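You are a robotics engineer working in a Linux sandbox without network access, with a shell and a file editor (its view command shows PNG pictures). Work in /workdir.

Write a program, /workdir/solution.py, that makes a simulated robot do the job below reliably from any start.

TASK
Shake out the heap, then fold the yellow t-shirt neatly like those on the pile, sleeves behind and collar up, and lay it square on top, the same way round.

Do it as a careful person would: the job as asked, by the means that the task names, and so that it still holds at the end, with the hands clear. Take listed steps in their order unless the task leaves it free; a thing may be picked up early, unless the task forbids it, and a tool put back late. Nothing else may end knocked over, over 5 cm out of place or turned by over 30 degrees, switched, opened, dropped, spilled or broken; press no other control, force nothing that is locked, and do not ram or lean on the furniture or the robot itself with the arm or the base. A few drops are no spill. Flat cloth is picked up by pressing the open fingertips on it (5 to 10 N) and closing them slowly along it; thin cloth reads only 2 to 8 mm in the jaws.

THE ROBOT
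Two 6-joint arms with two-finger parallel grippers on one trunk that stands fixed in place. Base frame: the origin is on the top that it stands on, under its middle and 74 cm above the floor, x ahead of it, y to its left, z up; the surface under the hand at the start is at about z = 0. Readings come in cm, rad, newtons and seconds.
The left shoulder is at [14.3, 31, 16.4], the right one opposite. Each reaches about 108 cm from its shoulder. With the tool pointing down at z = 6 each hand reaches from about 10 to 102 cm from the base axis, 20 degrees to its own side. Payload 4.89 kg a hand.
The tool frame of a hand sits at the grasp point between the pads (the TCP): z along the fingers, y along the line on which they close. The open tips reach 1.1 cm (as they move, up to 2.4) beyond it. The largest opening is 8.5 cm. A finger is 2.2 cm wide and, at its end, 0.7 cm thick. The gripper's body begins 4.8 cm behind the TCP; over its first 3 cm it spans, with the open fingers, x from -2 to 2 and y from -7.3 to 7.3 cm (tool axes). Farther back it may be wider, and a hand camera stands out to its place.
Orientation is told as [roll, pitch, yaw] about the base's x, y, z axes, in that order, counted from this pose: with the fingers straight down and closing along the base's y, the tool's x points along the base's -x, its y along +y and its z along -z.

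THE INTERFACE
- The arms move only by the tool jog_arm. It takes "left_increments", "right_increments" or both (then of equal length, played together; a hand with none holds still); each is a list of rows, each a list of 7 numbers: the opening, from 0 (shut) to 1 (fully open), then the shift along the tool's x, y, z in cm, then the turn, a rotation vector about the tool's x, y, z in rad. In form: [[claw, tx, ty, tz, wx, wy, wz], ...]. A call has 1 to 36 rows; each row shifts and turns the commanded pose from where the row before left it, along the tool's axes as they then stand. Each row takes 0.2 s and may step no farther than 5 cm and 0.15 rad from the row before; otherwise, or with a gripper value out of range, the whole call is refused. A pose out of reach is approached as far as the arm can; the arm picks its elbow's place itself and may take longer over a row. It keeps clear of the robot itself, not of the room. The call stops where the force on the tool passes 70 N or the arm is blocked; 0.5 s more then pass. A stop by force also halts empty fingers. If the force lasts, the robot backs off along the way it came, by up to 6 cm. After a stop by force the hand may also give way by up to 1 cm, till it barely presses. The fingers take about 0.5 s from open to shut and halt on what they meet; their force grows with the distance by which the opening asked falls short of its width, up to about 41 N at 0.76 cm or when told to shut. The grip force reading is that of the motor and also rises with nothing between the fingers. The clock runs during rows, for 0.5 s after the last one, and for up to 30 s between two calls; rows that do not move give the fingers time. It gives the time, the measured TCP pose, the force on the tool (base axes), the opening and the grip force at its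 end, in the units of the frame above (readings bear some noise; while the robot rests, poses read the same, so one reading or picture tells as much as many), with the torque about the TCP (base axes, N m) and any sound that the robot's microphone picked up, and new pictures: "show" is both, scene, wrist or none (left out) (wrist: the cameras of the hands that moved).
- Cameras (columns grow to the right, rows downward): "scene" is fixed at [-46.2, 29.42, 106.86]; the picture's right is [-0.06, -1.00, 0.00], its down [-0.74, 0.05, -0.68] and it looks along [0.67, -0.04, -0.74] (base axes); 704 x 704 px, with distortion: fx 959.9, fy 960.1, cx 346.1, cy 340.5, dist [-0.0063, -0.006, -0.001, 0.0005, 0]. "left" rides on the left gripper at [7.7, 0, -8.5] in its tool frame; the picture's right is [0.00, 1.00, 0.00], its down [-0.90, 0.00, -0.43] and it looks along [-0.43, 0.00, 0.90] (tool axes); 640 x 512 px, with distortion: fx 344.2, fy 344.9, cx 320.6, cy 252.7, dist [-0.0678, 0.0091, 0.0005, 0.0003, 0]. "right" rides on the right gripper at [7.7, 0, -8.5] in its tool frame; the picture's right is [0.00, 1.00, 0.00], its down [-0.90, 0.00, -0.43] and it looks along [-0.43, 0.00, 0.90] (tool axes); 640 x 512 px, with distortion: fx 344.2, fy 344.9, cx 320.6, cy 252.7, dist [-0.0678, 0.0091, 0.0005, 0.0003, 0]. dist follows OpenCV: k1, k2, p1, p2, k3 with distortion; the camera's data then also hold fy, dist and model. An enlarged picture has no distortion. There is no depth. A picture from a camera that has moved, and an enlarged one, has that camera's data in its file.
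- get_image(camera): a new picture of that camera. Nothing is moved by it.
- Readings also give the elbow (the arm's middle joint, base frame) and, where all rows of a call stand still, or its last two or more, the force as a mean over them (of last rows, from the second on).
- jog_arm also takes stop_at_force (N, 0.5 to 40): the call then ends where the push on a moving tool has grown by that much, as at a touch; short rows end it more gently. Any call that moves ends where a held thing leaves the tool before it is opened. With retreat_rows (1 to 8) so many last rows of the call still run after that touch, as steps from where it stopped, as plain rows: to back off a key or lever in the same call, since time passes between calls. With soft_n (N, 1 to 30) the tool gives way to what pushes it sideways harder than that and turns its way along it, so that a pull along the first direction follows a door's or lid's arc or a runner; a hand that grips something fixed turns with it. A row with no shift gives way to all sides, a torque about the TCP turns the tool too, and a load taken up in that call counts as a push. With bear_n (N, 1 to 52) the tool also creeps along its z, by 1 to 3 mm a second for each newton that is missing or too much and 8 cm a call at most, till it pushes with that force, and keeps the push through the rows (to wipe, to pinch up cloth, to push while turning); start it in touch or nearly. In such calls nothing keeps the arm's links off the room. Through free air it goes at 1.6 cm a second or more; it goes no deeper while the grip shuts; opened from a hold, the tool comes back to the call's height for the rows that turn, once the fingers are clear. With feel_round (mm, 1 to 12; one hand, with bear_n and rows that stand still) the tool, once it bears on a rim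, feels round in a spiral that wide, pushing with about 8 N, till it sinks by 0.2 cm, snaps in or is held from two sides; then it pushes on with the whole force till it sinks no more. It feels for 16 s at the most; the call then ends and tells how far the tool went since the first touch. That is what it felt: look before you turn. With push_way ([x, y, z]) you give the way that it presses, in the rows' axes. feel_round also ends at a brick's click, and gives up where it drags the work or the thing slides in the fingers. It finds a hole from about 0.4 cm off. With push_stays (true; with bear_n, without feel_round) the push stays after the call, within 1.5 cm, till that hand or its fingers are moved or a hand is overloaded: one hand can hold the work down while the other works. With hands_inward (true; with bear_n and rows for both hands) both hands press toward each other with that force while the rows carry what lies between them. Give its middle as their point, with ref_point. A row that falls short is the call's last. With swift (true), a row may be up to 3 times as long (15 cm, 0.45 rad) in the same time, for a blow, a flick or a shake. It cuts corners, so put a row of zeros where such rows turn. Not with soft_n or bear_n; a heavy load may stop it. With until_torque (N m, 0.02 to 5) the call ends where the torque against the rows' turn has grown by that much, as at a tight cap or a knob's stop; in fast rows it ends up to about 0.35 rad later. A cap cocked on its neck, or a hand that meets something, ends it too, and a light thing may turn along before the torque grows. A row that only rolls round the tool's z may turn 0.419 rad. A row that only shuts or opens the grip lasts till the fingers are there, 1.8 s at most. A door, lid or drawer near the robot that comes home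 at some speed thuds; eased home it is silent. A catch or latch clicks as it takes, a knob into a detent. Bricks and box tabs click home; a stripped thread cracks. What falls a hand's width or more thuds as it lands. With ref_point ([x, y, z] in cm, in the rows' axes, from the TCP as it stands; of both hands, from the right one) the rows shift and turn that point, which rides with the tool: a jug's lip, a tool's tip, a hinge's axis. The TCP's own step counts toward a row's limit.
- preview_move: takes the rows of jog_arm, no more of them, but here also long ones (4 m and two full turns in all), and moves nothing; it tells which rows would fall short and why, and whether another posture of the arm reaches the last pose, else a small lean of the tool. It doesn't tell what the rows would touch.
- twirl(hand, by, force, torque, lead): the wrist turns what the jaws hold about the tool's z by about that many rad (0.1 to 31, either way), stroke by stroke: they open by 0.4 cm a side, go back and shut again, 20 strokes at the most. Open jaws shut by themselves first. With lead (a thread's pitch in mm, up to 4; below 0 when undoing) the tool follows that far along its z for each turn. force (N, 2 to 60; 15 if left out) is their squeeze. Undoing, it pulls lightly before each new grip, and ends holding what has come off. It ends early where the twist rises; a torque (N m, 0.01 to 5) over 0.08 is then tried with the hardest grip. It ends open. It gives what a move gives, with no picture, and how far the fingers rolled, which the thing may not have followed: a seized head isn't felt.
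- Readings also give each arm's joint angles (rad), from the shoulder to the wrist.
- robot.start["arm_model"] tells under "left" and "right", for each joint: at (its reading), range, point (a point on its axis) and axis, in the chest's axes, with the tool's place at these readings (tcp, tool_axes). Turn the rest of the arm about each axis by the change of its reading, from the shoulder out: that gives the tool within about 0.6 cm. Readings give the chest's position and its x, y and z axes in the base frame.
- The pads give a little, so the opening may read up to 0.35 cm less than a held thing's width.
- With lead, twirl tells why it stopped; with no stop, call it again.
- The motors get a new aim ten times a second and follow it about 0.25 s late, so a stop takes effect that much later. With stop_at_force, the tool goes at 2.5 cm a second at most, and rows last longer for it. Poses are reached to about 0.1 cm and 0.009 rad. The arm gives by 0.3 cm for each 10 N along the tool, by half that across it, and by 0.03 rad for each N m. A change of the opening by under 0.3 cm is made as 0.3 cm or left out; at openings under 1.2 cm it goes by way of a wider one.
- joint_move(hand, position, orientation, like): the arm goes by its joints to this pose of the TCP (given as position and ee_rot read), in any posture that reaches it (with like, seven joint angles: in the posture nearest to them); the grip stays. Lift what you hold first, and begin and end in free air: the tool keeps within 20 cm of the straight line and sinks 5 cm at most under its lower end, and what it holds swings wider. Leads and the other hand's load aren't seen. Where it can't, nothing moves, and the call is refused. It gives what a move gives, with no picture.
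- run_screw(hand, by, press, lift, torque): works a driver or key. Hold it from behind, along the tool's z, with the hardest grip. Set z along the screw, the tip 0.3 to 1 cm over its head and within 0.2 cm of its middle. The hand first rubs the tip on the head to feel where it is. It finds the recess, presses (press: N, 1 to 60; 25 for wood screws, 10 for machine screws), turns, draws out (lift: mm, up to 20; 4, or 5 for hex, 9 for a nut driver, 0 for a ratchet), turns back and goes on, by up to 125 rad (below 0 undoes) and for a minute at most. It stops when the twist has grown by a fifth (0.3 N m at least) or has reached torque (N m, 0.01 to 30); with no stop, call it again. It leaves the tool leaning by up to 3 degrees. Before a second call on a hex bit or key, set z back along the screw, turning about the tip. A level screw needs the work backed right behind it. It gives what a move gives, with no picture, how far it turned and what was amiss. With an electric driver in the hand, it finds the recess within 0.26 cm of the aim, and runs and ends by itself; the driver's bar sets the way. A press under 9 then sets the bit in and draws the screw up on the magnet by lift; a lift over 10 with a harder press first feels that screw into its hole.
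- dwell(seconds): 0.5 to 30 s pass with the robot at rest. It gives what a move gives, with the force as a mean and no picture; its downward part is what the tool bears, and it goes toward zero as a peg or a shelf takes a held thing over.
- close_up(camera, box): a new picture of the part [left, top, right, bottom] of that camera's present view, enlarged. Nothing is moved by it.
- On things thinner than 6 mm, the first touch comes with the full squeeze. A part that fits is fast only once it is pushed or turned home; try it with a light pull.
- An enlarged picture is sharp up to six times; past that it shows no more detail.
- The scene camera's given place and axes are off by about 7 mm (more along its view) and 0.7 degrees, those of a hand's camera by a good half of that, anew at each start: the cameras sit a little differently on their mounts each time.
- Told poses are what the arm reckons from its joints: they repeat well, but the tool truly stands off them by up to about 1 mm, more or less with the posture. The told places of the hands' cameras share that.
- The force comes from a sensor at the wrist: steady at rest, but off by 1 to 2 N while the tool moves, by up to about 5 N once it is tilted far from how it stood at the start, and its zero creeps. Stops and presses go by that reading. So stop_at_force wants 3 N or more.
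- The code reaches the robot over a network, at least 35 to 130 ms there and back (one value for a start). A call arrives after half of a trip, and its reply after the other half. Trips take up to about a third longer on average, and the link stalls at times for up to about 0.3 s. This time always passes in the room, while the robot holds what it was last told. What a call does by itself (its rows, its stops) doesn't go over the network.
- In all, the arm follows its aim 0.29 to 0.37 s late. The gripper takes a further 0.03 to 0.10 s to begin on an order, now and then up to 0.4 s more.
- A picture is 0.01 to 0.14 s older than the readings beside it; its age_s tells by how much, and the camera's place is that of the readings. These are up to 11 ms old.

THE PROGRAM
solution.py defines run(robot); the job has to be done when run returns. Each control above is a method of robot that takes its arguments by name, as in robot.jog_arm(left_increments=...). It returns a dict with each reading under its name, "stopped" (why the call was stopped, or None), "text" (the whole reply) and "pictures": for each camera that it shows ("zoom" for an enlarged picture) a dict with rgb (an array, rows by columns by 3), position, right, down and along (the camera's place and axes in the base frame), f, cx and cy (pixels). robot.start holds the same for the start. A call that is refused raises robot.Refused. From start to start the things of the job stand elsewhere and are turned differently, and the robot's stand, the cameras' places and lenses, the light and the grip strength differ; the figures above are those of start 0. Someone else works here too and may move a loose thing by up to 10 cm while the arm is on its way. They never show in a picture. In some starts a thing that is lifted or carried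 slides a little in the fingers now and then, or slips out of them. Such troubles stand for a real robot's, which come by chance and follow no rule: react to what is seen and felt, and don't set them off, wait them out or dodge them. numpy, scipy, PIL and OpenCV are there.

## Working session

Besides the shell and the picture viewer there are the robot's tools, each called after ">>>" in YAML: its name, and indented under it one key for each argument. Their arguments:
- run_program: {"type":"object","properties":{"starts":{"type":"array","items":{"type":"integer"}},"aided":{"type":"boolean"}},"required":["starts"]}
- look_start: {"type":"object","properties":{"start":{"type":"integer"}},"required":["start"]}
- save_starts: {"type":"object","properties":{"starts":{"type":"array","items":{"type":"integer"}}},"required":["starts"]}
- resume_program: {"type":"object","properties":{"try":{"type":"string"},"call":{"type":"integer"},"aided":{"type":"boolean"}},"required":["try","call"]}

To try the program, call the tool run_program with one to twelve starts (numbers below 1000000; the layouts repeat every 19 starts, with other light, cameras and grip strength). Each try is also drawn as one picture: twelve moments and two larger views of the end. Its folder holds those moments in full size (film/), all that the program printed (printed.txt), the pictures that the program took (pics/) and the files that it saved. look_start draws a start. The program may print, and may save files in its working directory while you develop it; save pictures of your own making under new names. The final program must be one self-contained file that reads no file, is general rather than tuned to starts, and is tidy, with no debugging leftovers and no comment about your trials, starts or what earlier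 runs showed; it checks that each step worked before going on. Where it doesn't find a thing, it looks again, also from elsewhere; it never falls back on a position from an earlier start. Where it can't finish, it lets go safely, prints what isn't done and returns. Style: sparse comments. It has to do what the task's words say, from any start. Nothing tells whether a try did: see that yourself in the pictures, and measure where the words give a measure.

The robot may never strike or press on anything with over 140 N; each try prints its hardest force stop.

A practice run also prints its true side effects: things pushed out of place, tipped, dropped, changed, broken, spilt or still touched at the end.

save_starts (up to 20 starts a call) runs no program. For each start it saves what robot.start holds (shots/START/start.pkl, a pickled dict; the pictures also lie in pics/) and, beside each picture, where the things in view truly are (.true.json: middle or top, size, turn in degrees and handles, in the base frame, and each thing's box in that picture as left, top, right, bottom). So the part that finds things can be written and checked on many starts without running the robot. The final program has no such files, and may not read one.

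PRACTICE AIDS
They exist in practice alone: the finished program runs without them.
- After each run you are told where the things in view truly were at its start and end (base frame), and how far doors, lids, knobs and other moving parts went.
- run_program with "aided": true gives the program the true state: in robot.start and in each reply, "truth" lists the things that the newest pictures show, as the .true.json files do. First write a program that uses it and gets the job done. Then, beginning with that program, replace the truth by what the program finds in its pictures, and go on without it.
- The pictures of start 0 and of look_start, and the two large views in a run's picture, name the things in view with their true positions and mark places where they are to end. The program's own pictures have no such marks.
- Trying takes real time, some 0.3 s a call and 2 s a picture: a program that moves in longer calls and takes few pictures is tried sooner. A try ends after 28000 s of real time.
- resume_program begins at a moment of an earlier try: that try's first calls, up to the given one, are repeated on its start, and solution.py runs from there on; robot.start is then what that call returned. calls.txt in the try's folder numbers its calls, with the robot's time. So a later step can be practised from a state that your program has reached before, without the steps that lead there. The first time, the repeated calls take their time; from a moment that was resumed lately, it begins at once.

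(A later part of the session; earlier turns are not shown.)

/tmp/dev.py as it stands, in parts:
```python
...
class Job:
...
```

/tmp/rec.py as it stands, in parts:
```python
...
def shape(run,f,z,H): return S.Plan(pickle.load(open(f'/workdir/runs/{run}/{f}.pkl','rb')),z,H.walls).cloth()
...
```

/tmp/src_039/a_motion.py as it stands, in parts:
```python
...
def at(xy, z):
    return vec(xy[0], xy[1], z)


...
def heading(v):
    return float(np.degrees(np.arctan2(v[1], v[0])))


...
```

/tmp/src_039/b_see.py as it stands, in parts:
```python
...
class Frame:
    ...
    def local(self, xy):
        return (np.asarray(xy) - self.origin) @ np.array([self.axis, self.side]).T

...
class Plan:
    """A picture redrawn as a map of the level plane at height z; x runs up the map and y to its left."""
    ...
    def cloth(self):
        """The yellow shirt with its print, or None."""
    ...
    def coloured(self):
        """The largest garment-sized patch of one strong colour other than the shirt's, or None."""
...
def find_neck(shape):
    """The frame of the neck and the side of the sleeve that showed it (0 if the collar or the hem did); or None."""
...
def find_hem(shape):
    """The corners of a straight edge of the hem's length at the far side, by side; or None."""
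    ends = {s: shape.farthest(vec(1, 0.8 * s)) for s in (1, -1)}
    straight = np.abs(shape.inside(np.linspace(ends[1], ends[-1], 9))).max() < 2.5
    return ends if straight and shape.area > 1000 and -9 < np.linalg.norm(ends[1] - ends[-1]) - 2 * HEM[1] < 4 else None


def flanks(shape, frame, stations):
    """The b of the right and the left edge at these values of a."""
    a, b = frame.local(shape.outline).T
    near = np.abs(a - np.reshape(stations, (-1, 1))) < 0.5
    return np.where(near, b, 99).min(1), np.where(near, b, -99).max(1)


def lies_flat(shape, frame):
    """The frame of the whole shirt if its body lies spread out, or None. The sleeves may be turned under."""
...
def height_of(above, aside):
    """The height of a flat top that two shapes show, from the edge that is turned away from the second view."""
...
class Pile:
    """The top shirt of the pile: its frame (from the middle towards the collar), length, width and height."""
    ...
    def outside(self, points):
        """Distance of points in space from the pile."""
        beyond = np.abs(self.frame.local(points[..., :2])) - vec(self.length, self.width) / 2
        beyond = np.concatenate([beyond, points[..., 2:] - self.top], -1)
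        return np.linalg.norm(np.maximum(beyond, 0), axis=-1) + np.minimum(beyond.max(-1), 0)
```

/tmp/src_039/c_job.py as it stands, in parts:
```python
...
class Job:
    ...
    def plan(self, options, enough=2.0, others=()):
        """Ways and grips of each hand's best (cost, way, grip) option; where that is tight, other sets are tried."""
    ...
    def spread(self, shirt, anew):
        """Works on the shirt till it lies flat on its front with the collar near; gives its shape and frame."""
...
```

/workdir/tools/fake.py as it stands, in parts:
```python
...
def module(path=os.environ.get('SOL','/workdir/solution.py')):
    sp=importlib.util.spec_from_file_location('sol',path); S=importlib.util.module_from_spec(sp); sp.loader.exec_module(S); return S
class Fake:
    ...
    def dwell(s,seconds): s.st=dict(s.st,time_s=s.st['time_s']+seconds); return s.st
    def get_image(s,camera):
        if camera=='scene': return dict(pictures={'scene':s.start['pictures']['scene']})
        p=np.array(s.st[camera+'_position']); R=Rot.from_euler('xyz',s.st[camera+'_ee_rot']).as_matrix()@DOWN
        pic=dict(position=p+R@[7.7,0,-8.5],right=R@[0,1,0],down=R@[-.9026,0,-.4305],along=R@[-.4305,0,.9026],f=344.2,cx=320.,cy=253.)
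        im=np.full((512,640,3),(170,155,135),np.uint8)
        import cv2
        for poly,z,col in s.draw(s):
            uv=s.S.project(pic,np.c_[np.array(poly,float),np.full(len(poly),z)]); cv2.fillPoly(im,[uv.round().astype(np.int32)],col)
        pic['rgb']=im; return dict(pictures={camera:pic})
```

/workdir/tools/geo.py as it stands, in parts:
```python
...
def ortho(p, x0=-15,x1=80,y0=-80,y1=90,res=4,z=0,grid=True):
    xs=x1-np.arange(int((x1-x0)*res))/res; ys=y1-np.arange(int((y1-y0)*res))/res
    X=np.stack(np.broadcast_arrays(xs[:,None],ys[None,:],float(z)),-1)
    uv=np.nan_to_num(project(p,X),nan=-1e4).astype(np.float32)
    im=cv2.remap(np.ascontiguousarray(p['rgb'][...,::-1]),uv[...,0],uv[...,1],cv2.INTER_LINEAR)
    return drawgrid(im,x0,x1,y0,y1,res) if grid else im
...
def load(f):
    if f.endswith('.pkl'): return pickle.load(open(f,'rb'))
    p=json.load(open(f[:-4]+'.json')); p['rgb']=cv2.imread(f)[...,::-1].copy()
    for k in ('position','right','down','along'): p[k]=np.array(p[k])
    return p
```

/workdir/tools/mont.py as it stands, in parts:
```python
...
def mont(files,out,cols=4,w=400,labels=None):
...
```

View /workdir/runs/039_start100/film.png

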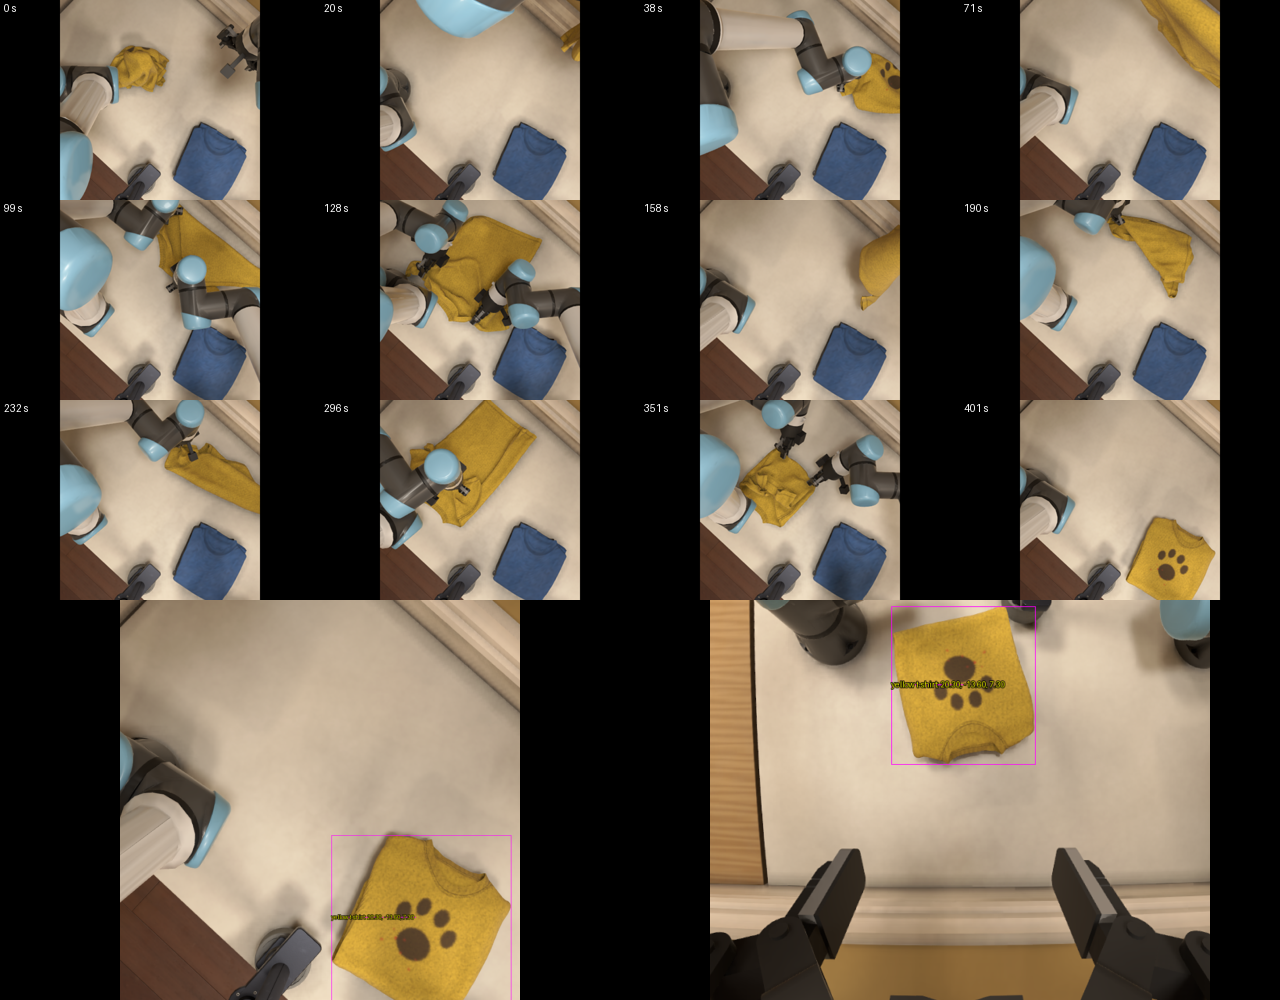

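```bash
cd /workdir && cat runs/039_start101/pics/$(ls runs/039_start101/pics | grep 'right.json' | grep -v true | tail -1); echo; cat tools/geo.py | head -50; cat tools/mont.py; for s in 101 105; do ls runs/039_start$s/pics | grep png | tail -8 | tr '\n' ' '; echo; done
```

```text
{"position": [18.66, -14.63, 51.15], "right": [0.0035, 1.0, 0.0015], "down": [0.9727, -0.0037, 0.2324], "along": [0.2324, 0.0006, -0.9727], "f": 344.2, "cx": 320.6, "cy": 252.7, "fy": 344.9, "dist": [-0.0678, 0.0091, 0.0005, 0.0003, 0], "model": "radial", "age_s": 0.04}
import numpy as np, cv2, pickle, json
def project(p, X):
    d = np.asarray(X,float) - np.asarray(p["position"])
    z = d @ np.asarray(p["along"])
    z = np.where(z>1e-3,z,np.nan)
    x, y = d @ np.asarray(p["right"]) / z, d @ np.asarray(p["down"]) / z
    if p.get("dist") is not None:
        k1, k2, p1, p2, k3 = p["dist"]
        r = x*x + y*y
        g = 1 + k1*r + k2*r*r + k3*r**3
        x, y = x*g + 2*p1*x*y + p2*(r + 2*x*x), y*g + p1*(r + 2*y*y) + 2*p2*x*y
    return np.stack([p["cx"] + p["f"]*x, p["cy"] + p.get("fy", p["f"])*y], -1)
def ortho(p, x0=-15,x1=80,y0=-80,y1=90,res=4,z=0,grid=True):
    xs=x1-np.arange(int((x1-x0)*res))/res; ys=y1-np.arange(int((y1-y0)*res))/res
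    X=np.stack(np.broadcast_arrays(xs[:,None],ys[None,:],float(z)),-1)
    uv=np.nan_to_num(project(p,X),nan=-1e4).astype(np.float32)
    im=cv2.remap(np.ascontiguousarray(p['rgb'][...,::-1]),uv[...,0],uv[...,1],cv2.INTER_LINEAR)
    return drawgrid(im,x0,x1,y0,y1,res) if grid else im
def drawgrid(im,x0,x1,y0,y1,res):
    im=im.copy()
    for x in range(int(np.ceil(x0/10))*10,int(x1),10):
        for y in range(int(np.ceil(y0/10))*10,int(y1),10):
            cv2.drawMarker(im,(int((y1-y)*res),int((x1-x)*res)),(255,255,0),cv2.MARKER_CROSS,5)
        cv2.putText(im,str(x),(0,int((x1-x)*res)+4),0,0.35,(255,255,0))
    for y in range(int(np.ceil(y0/10))*10,int(y1),10):
        cv2.putText(im,str(y),(int((y1-y)*res)-8,im.shape[0]-3),0,0.35,(255,255,0))
    return im
def load(f):
    if f.endswith('.pkl'): return pickle.load(open(f,'rb'))
    p=json.load(open(f[:-4]+'.json')); p['rgb']=cv2.imread(f)[...,::-1].copy()
    for k in ('position','right','down','along'): p[k]=np.array(p[k])
    return p
import sys,cv2,numpy as np
def mont(files,out,cols=4,w=400,labels=None):
    ims=[]
    for i,f in enumerate(files):
        im=cv2.imread(f) if isinstance(f,str) else f
        s=w/im.shape[1]
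        im=cv2.resize(im,None,fx=s,fy=s,interpolation=cv2.INTER_AREA)
        lab=labels[i] if labels else (f[-28:] if isinstance(f,str) else str(i))
        cv2.putText(im,lab,(3,14),0,0.45,(0,0,0),3);cv2.putText(im,lab,(3,14),0,0.45,(255,255,255),1)
        ims.append(im)
    h=max(i.shape[0] for i in ims)
    rows=(len(ims)+cols-1)//cols
    M=np.zeros((rows*h,cols*w,3),np.uint8)
    for i,im in enumerate(ims):
        M[i//cols*h:i//cols*h+im.shape[0],i%cols*w:i%cols*w+im.shape[1]]=im[:,:w]
    cv2.imwrite(out,M)
if __name__=='__main__':
    mont(sys.argv[4:],sys.argv[1],int(sys.argv[2]),int(sys.argv[3]))
061_left.png 072_left.png 080_left.png 089_left.png 091_right.png 099_left.png 100_right.png 107_right.png 
371_left.png 378_left.png 380_right.png 387_left.png 388_right.png 390_left.png 391_right.png 397_right.png 
```

```bash
cd /workdir && cat > tools/ends2.py <<'EOF'
"""ends2.py runs... : measures the finished stack of runs made with the tidy build, from their pics/."""
import sys, glob, os; sys.path.insert(0,'/workdir/tools')
from geo import ortho, load
from fake import *
import cv2
from mont import mont
S=module(); np.set_printoptions(precision=1,suppress=True,linewidth=200)
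W=np.array([64.,54.]); ims=[]; labs=[]
for r in sys.argv[1:]:
    fs=sorted(glob.glob(r+'/pics/*_right.png'))[1:]; P=[load(f) for f in fs]
    top=S.Plan(P[0],6,W).coloured(); aside=S.Plan(P[1],6,W).coloured()
    if np.linalg.norm(P[1]['position']-P[0]['position']-(6,17,0))>2: top=S.Plan(P[1],6,W).coloured(); aside=S.Plan(P[2],6,W).coloured()
    z=S.height_of(top,aside); pile=S.Pile(S.Plan(top.plan.picture,z,W).coloured())
    ends=[p for p in P[3:] if abs(p['position'][2]-pile.top-45)<.3 and np.linalg.norm(p['position'][:2]-pile.frame.origin)<15]
    for p in ends:
        sh=S.Plan(p,pile.top+1.5,W).cloth()
        if not sh or np.linalg.norm(sh.middle-pile.frame.origin)>10: continue
        seen=np.percentile(pile.frame.local(sh.outline),[1,99],axis=0); off=seen-np.outer((-.5,.5),(pile.length,pile.width))
        st=np.linspace(seen[0,0]+2,seen[1,0]-3,20); sides=np.abs(S.flanks(sh,pile.frame,st))
        bulge=[np.max(s-np.polyval(S.theilslopes(s,st)[:2],st)) for s in sides]
        print(r[-12:],'pile',np.array([pile.length,pile.width,pile.top]),'rear/front',off[:,0],'right/left',off[:,1],'size',seen[1]-seen[0],'diff',off[1]-off[0],'bulge',np.array(bulge))
        cx,cy=pile.frame.origin; res=18
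        im=ortho(p,cx-18,cx+18,cy-18,cy+18,res,pile.top+1.5,grid=False).astype(np.float32)
        im=np.clip(im*(215/max(np.percentile(im,97),1)),0,255).astype(np.uint8); c=im.shape[0]/2
        im=cv2.warpAffine(im,cv2.getRotationMatrix2D((c,c),-S.heading(pile.frame.axis),1),im.shape[:2])
        for d,col in ((0,(255,0,255)),(2.5,(0,160,0))):
            cv2.rectangle(im,(int(c-(10.75+d)*res),int(c-(12.2+d+.3)*res)),(int(c+(10.75+d)*res),int(c+(12.2+d-.3)*res)),col,1)
        ims.append(im); labs.append(r[-12:])
mont(ims,'/workdir/view/ends.png',min(4,len(ims)),480,labs)
EOF
python tools/ends2.py runs/039_start1{00,01,02,03,04,05,06,07,08,09,10,11}
```

```text
039_start100 pile [23.6 21.1  6.5] rear/front [-0.4  1.1] right/left [-1.   1.6] size [25.1 23.7] diff [1.5 2.6] bulge [0.1 0.2]
039_start101 pile [23.6 21.1  6.3] rear/front [-0.3  0.3] right/left [ 0.6 -0.7] size [24.2 19.9] diff [ 0.6 -1.2] bulge [0.2 0.2]
039_start102 pile [23.7 21.4  5.8] rear/front [-0.7  0.8] right/left [-0.6 -0.8] size [25.2 21.3] diff [ 1.5 -0.1] bulge [0.  0.3]
039_start103 pile [23.6 21.1  6.9] rear/front [-0.3  0.8] right/left [-0.7 -1. ] size [24.7 20.8] diff [ 1.1 -0.3] bulge [0.4 0.3]
039_start104 pile [24.  21.5  6.2] rear/front [-0.1  1. ] right/left [-0.4  0. ] size [25.1 22. ] diff [1.2 0.4] bulge [0.2 0.3]
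039_start105 pile [23.7 21.2  5.4] rear/front [-0.5  0.9] right/left [ 0.2 -0.2] size [25.2 20.8] diff [ 1.5 -0.3] bulge [0.1 0.1]
039_start106 pile [24.1 21.5  5.8] rear/front [-0.5 -0.5] right/left [1.  0.4] size [24.1 20.9] diff [ 0.  -0.6] bulge [0.1 0.3]
039_start107 pile [23.9 21.4  5.1] rear/front [1.  1.1] right/left [0.2 0.3] size [24.  21.4] diff [0.1 0.1] bulge [0.1 0.1]
039_start108 pile [24.  21.5  4.8] rear/front [0.8 1. ] right/left [-0.5  1.5] size [24.2 23.4] diff [0.3 2. ] bulge [0.3 0.1]
039_start109 pile [23.8 21.4  5.9] rear/front [-0.5  0.4] right/left [-0.6 -0.4] size [24.7 21.6] diff [0.9 0.2] bulge [0.2 0.2]
039_start110 pile [23.4 21.   6.6] rear/front [-0.9 -0.6] right/left [-0.  -1.5] size [23.7 19.4] diff [ 0.3 -1.5] bulge [0.1 0.3]
039_start111 pile [24.  21.5  5.4] rear/front [-0.1 -0.3] right/left [-0.3 -1.2] size [23.7 20.7] diff [-0.3 -0.8] bulge [0.  0.1]
```

View /workdir/view/ends.png

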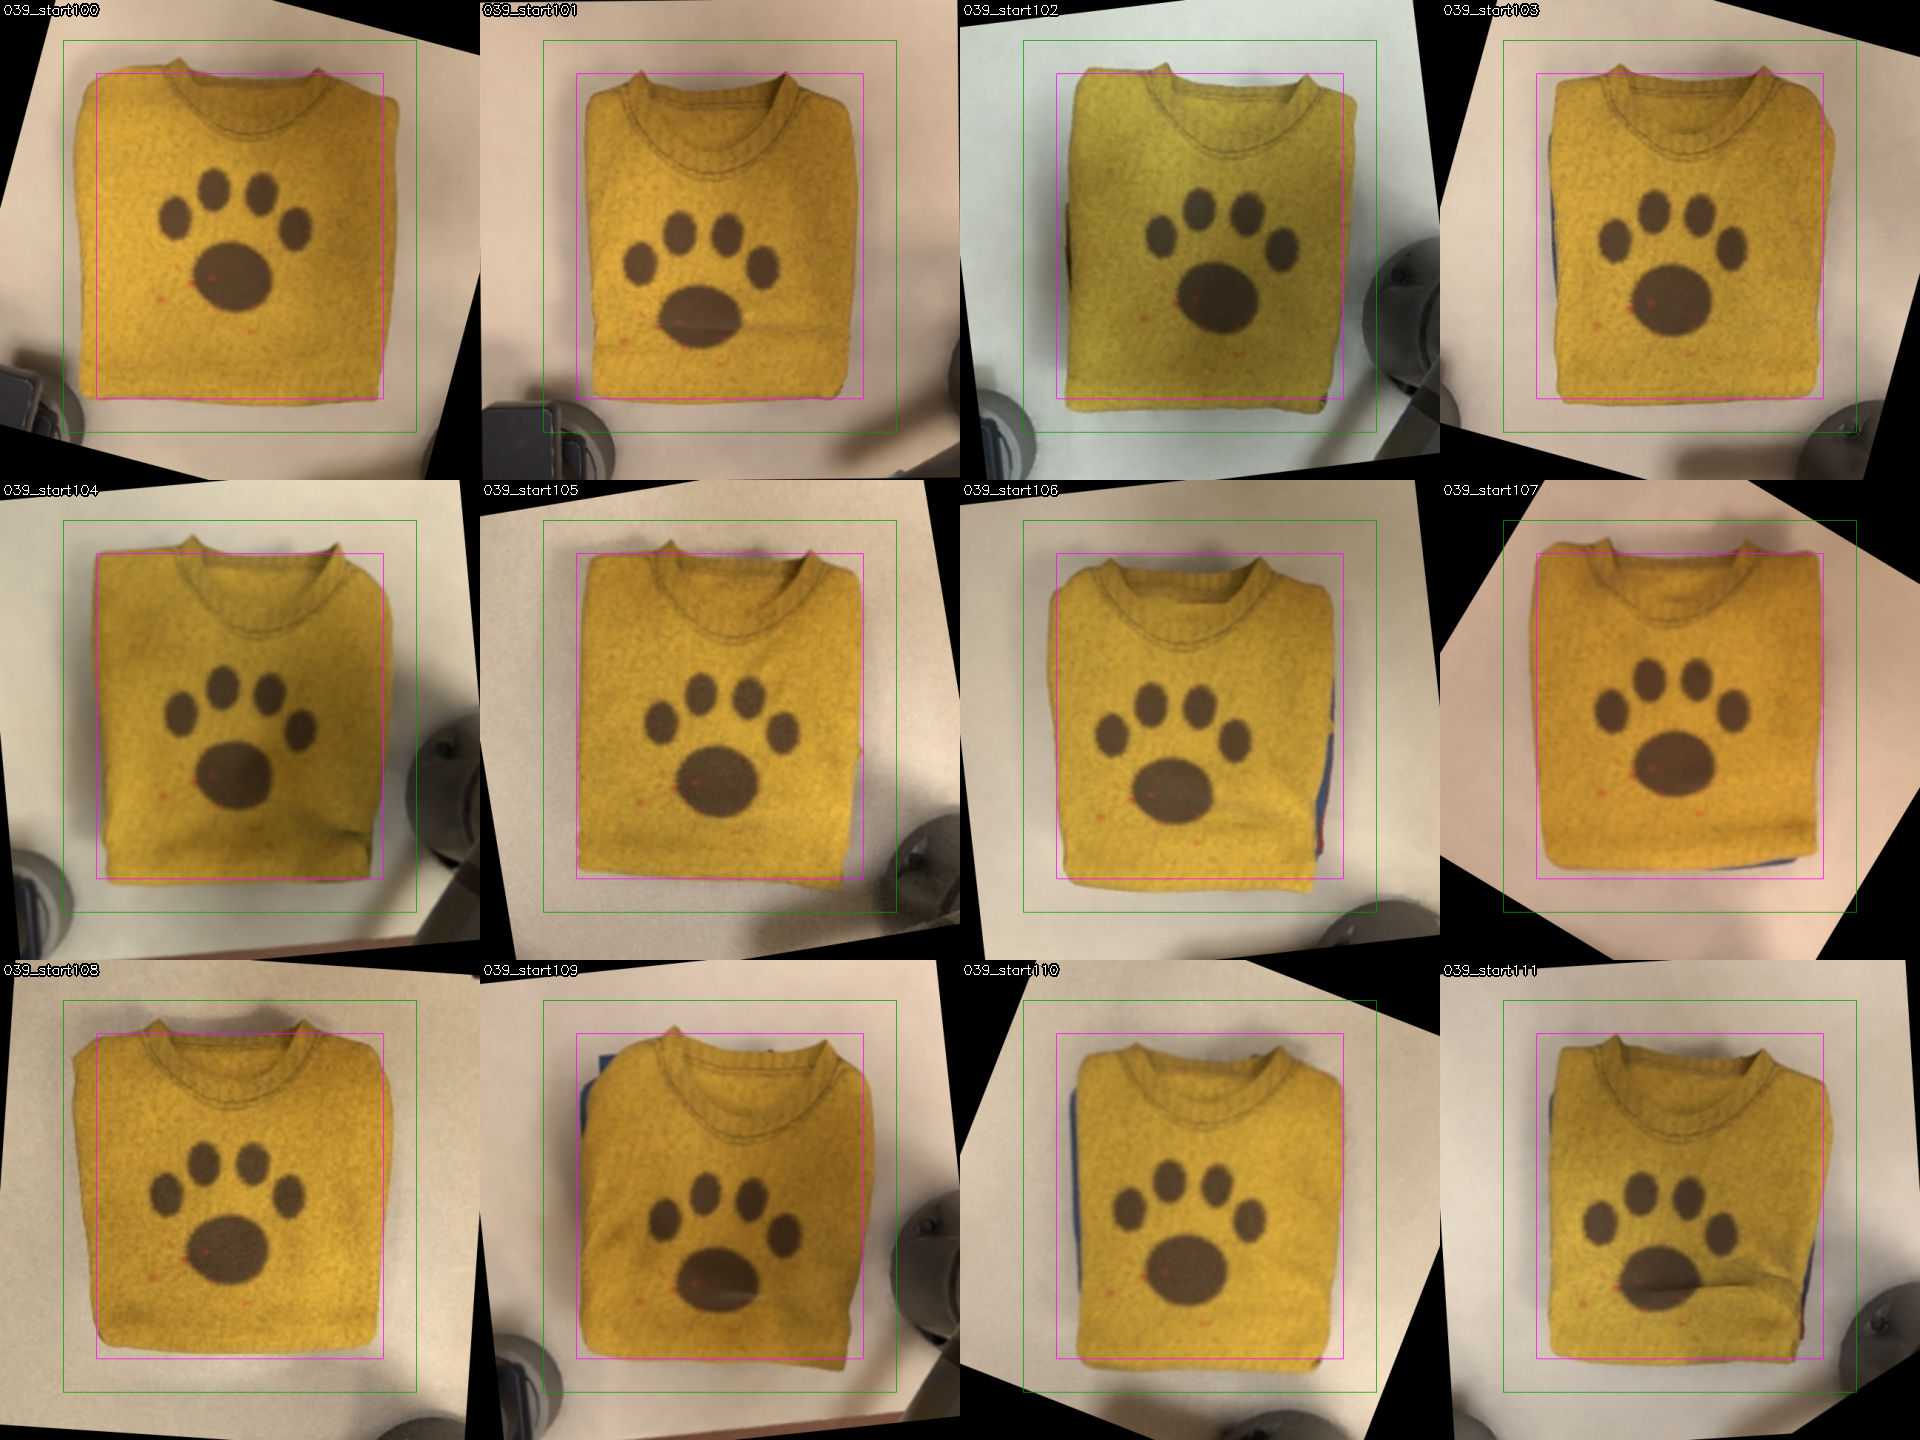

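```bash
cd /workdir && cat > /tmp/l105.py <<'EOF'
import sys, glob, os; sys.path.insert(0,'/workdir/tools')
from geo import ortho, load
from fake import *
from mont import mont
S=module(); np.set_printoptions(precision=1,suppress=True,linewidth=200)
ims=[];labs=[]
for r,W in (('105',np.array([64.,55.3])),):
    T=[l.split()[1] for l in open(f'/workdir/runs/039_start{r}/calls.txt') if 'get_image' in l]
    for t,f in zip(T,sorted(glob.glob(f'/workdir/runs/039_start{r}/pics/*.png'))[3:]):
        p=load(f)
        if 'left' not in f or p['position'][2]<57: continue
        sh=S.Plan(p,.6,W).cloth()
        if not sh: continue
        n=sh.area>600 and S.find_neck(sh); fl=n and S.lies_flat(sh,n[0])
        lab=f"{t} A{sh.area:.0f} n{(n[0].origin,round(S.heading(n[0].axis)),n[1]) if n else 0} fl{int(bool(fl))} h{int(bool(S.find_hem(sh)))}".replace('array','')
        ims.append(ortho(p,4,66,-28,52,5,.6,grid=False)); labs.append(lab)
mont(ims,'/workdir/view/l105.png',5,390,labs)
EOF
python /tmp/l105.py
```

```text
(no output)
```

View /workdir/view/l105.png

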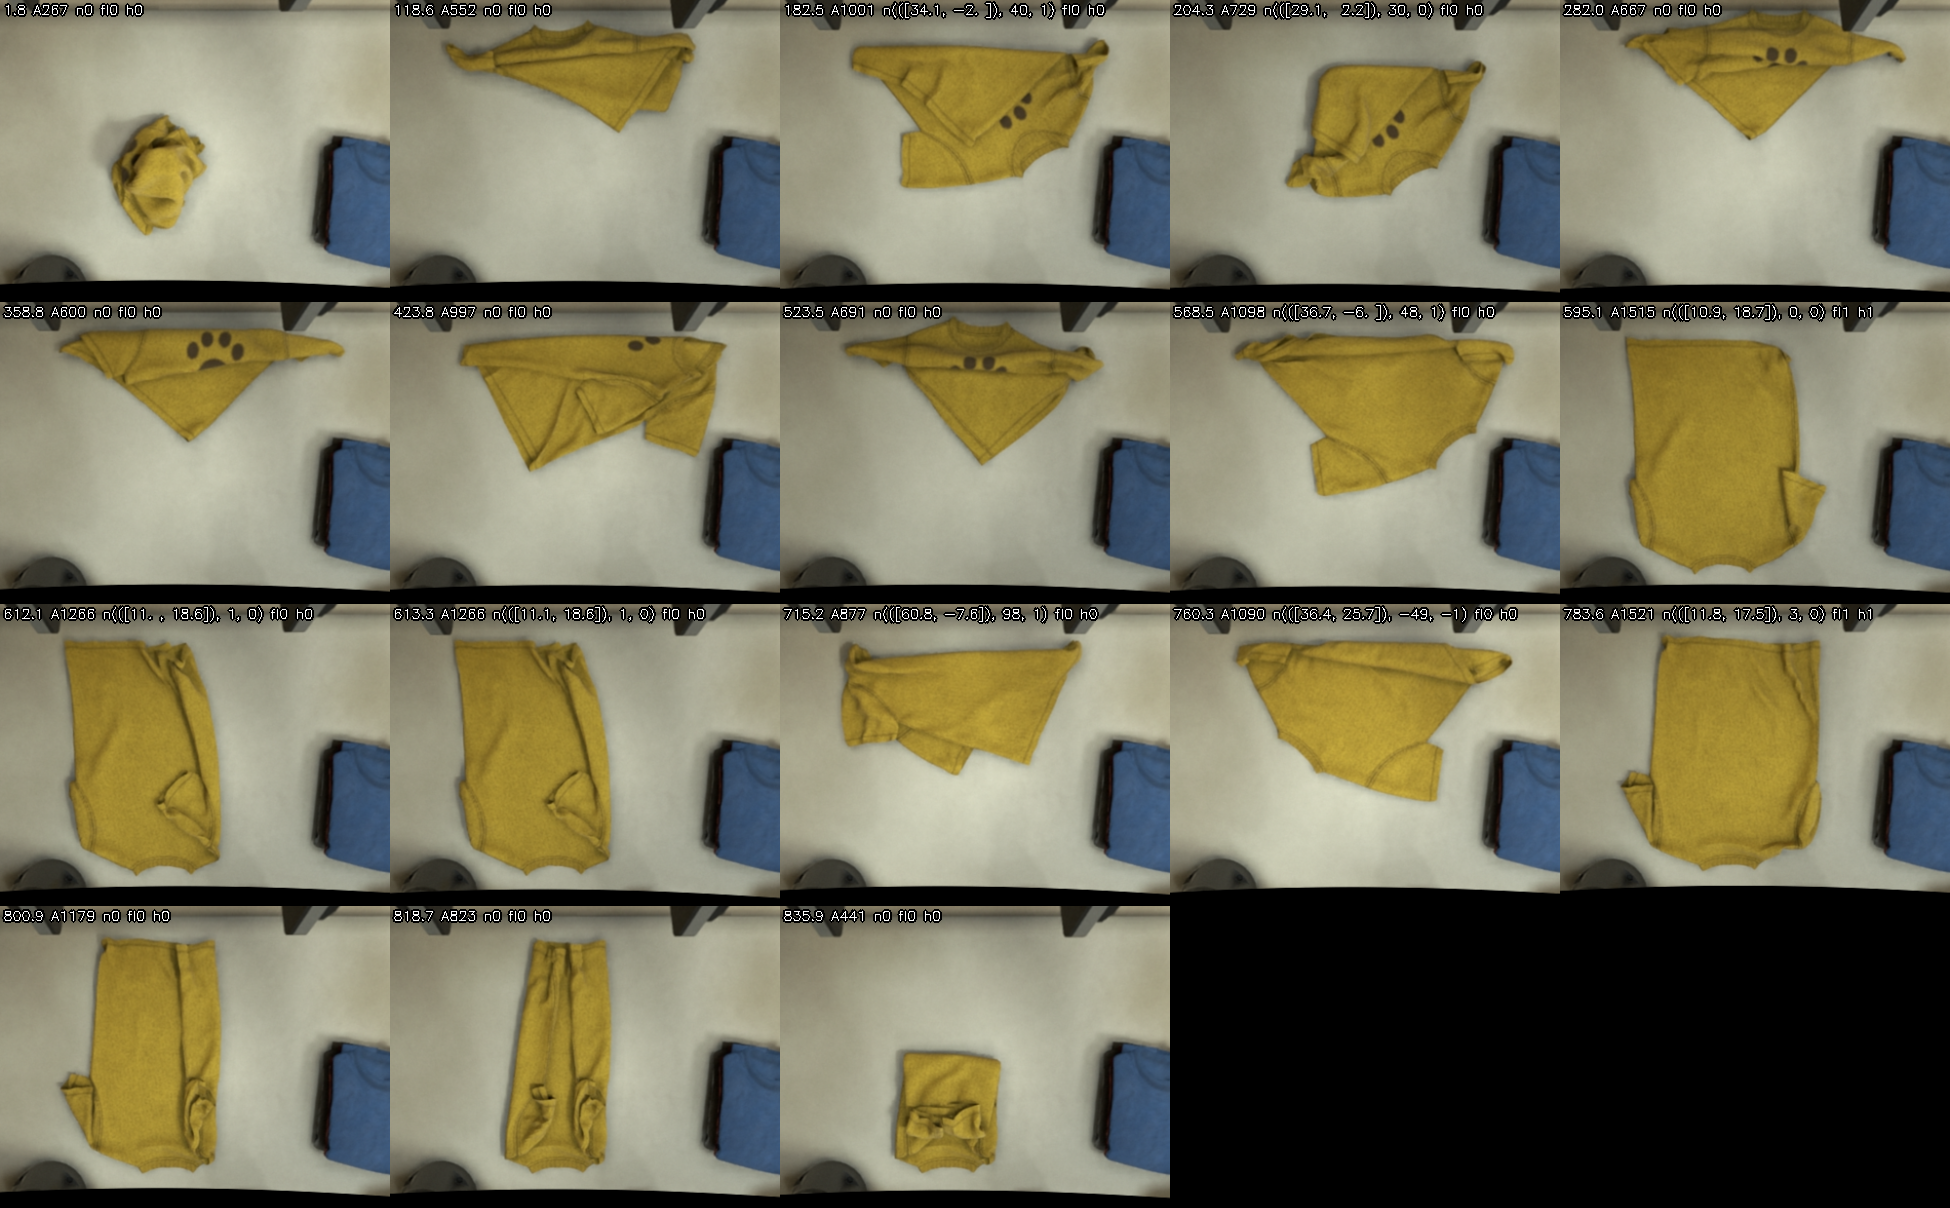

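```bash
cd /workdir && grep -l "Trying again: forced" runs/*/printed.txt; grep -h -B1 -A8 "Trying again: forced" runs/035*/printed.txt | cut -c1-150 | grep -v "choose\|truth" | head -40
cat > /tmp/r100.py <<'EOF'
import sys, glob, os, traceback; sys.path.insert(0,'/workdir/tools')
from geo import load
from fake import *
S=module(); W=np.array([64.,65.])
R='/workdir/runs/039_start100/pics/'
F=Fake(S,5); J=S.Job(F); H=J.hands; H.walls=W; H.pile=S.Pile(S.Plan(load(R+'154_right.png'),5.75,W).coloured()); J.lane=24; J.creased=True
for f in ('171_left.png','173_left.png','175_right.png'):
    sh=S.Plan(load(R+f),.6,W).cloth(); print(f,sh and (round(sh.area),sh.whole,sh.middle.round(1),H.pile.outside(S.at(sh.middle,0)).round(1),bool(S.find_neck(sh))))
J.take_heap=lambda s:sys.exit('take_heap')
try: J.spread(sh,False)
except S.Trouble: traceback.print_exc(limit=4)
EOF
python /tmp/r100.py
```

```text
runs/035_start77/printed.txt
runs/035_start78/printed.txt
runs/035_start80/printed.txt
runs/035_start81/printed.txt
runs/035_start83/printed.txt
runs/035_start85/printed.txt
    edges off (rear, right / front, left) [[-1.3, -0.1], [1.0, -0.6]] fill 0.87 print 43
Trying again: forced
[4230|295] trouble l[31.9, 31.9, 58.1] F[-0.4, -0.7, -0.2] w4.25 r[23.4, -17.7, 42.0] F[-0.9, 0.0, 1.3] w8.51
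  v19_look area 624
    neck fits [0.72, 0.65, 0.61]
    pairs []
  v20_heap area 577
--
    side -1 edge [-0.1 -0.1 -0.4 -0.5 -0.5 -0.6 -0.5 -0.6 -0.8 -0.8 -0.8 -1.  -1.1] bulge 0.4 hem 47.6 [12.7 23.5] -2.7
Trying again: forced
[2688|133] trouble l[42.0, 22.5, 50.1] F[-0.2, -0.4, -0.1] w8.53 r[38.0, -21.9, 38.2] F[-0.2, 0.7, 0.3] w4.28
  v08_look area 1182
    neck fits [0.54, 0.92, 0.92]
    pairs [([[58.4, 38.5], [12.8, 17.6]], np.float64(50.3)), ([[58.4, 38.5], [15.8, 13.7]], np.float64(49.3)), ([[13.2, 28.4], [60.2, 14.6]], np.float
[2946|154] pinched l[56.5, 36.4, 2.8] F[0.0, -0.1, 8.7] w0.35 r[15.8, 18.1, 2.8] F[-1.0, -2.1, 11.9] w0.47
fell short 52.0 time_s: 154.9
--
    edges off (rear, right / front, left) [[0.7, 0.6], [1.3, -1.4]] fill 0.91 print 44
Trying again: forced
[3571|208] trouble l[32.1, 31.9, 58.1] F[0.2, -0.2, 0.2] w4.32 r[31.6, -22.3, 40.5] F[0.9, 0.4, -0.3] w8.48
  v15_look area 539
    pairs []
  v16_heap area 479
[3594|218] top l[32.0, 32.0, 58.0] F[0.9, 0.0, 1.4] w4.29 r[25.3, -23.4, 15.0] F[-0.5, 0.2, -0.2] w0.0
--
    side 1 edge [-0.4 -0.5 -0.6 -0.7 -0.7 -0.5 -0.4 -0.3 -0.5 -0.7 -0.5 -0.4 -0.3] bulge 0.0 hem 46.9 [11.6 23.2] -1.7
Trying again: forced
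[2515|133] trouble l[41.9, 22.8, 49.9] F[0.7, 0.4, 0.2] w8.51 r[38.0, -22.0, 38.0] F[0.1, -0.4, 0.2] w4.22
  v09_look area 783
    neck fits [0.85, 0.97, 0.9]
    pairs [([[11.7, 28.3], [58.5, 16.4]], np.float64(48.3)), ([[14.0, 33.1], [58.5, 16.4]], np.float64(47.5)), ([[57.7, 29.4], [11.9, 18.3]], np.float
fell short 4.0 time_s: 139.0
left_position: [19.38, 24.36, 10.98]
--
    edges off (rear, right / front, left) [[-0.6, -0.4], [-0.2, -0.9]] fill 0.87 print 45
Trying again: forced
[3742|226] trouble l[31.9, 31.9, 57.9] F[-0.7, -1.0, 0.3] w4.31 r[20.1, -22.1, 41.7] F[-0.9, -0.9, -0.3] w8.48
  v15_look area 591
    pairs []
  v16_heap area 520
171_left.png (692, np.False_, array([ 20.7, -17.6]), np.float64(-6.5), False)
173_left.png (498, np.False_, array([ 20.5, -14.6]), np.float64(-6.5), False)
175_right.png (756, np.False_, array([ 18.8, -13.5]), np.float64(-6.5), True)Traceback (most recent call last):
  File "/tmp/r100.py", line 10, in <module>
    try: J.spread(sh,False)
         ~~~~~~~~^^^^^^^^^^
  File "/workdir/solution.py", line 1124, in spread
    self.take_corner(hand, shirt, -np.linalg.norm(shirt.outline - frame.place(mirrored(CUFF, side)), axis=1))
    ~~~~~~~~~~~~~~~~^^^^^^^^^^^^^^^^^^^^^^^^^^^^^^^^^^^^^^^^^^^^^^^^^^^^^^^^^^^^^^^^^^^^^^^^^^^^^^^^^^^^^^^^^
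  File "/workdir/solution.py", line 956, in take_corner
    grips = self.plan({hand: options})[1]
            ~~~~~~~~~^^^^^^^^^^^^^^^^^
  File "/workdir/solution.py", line 881, in plan
    raise Trouble("the arms cannot reach there")
sol.Trouble: the arms cannot reach there
```

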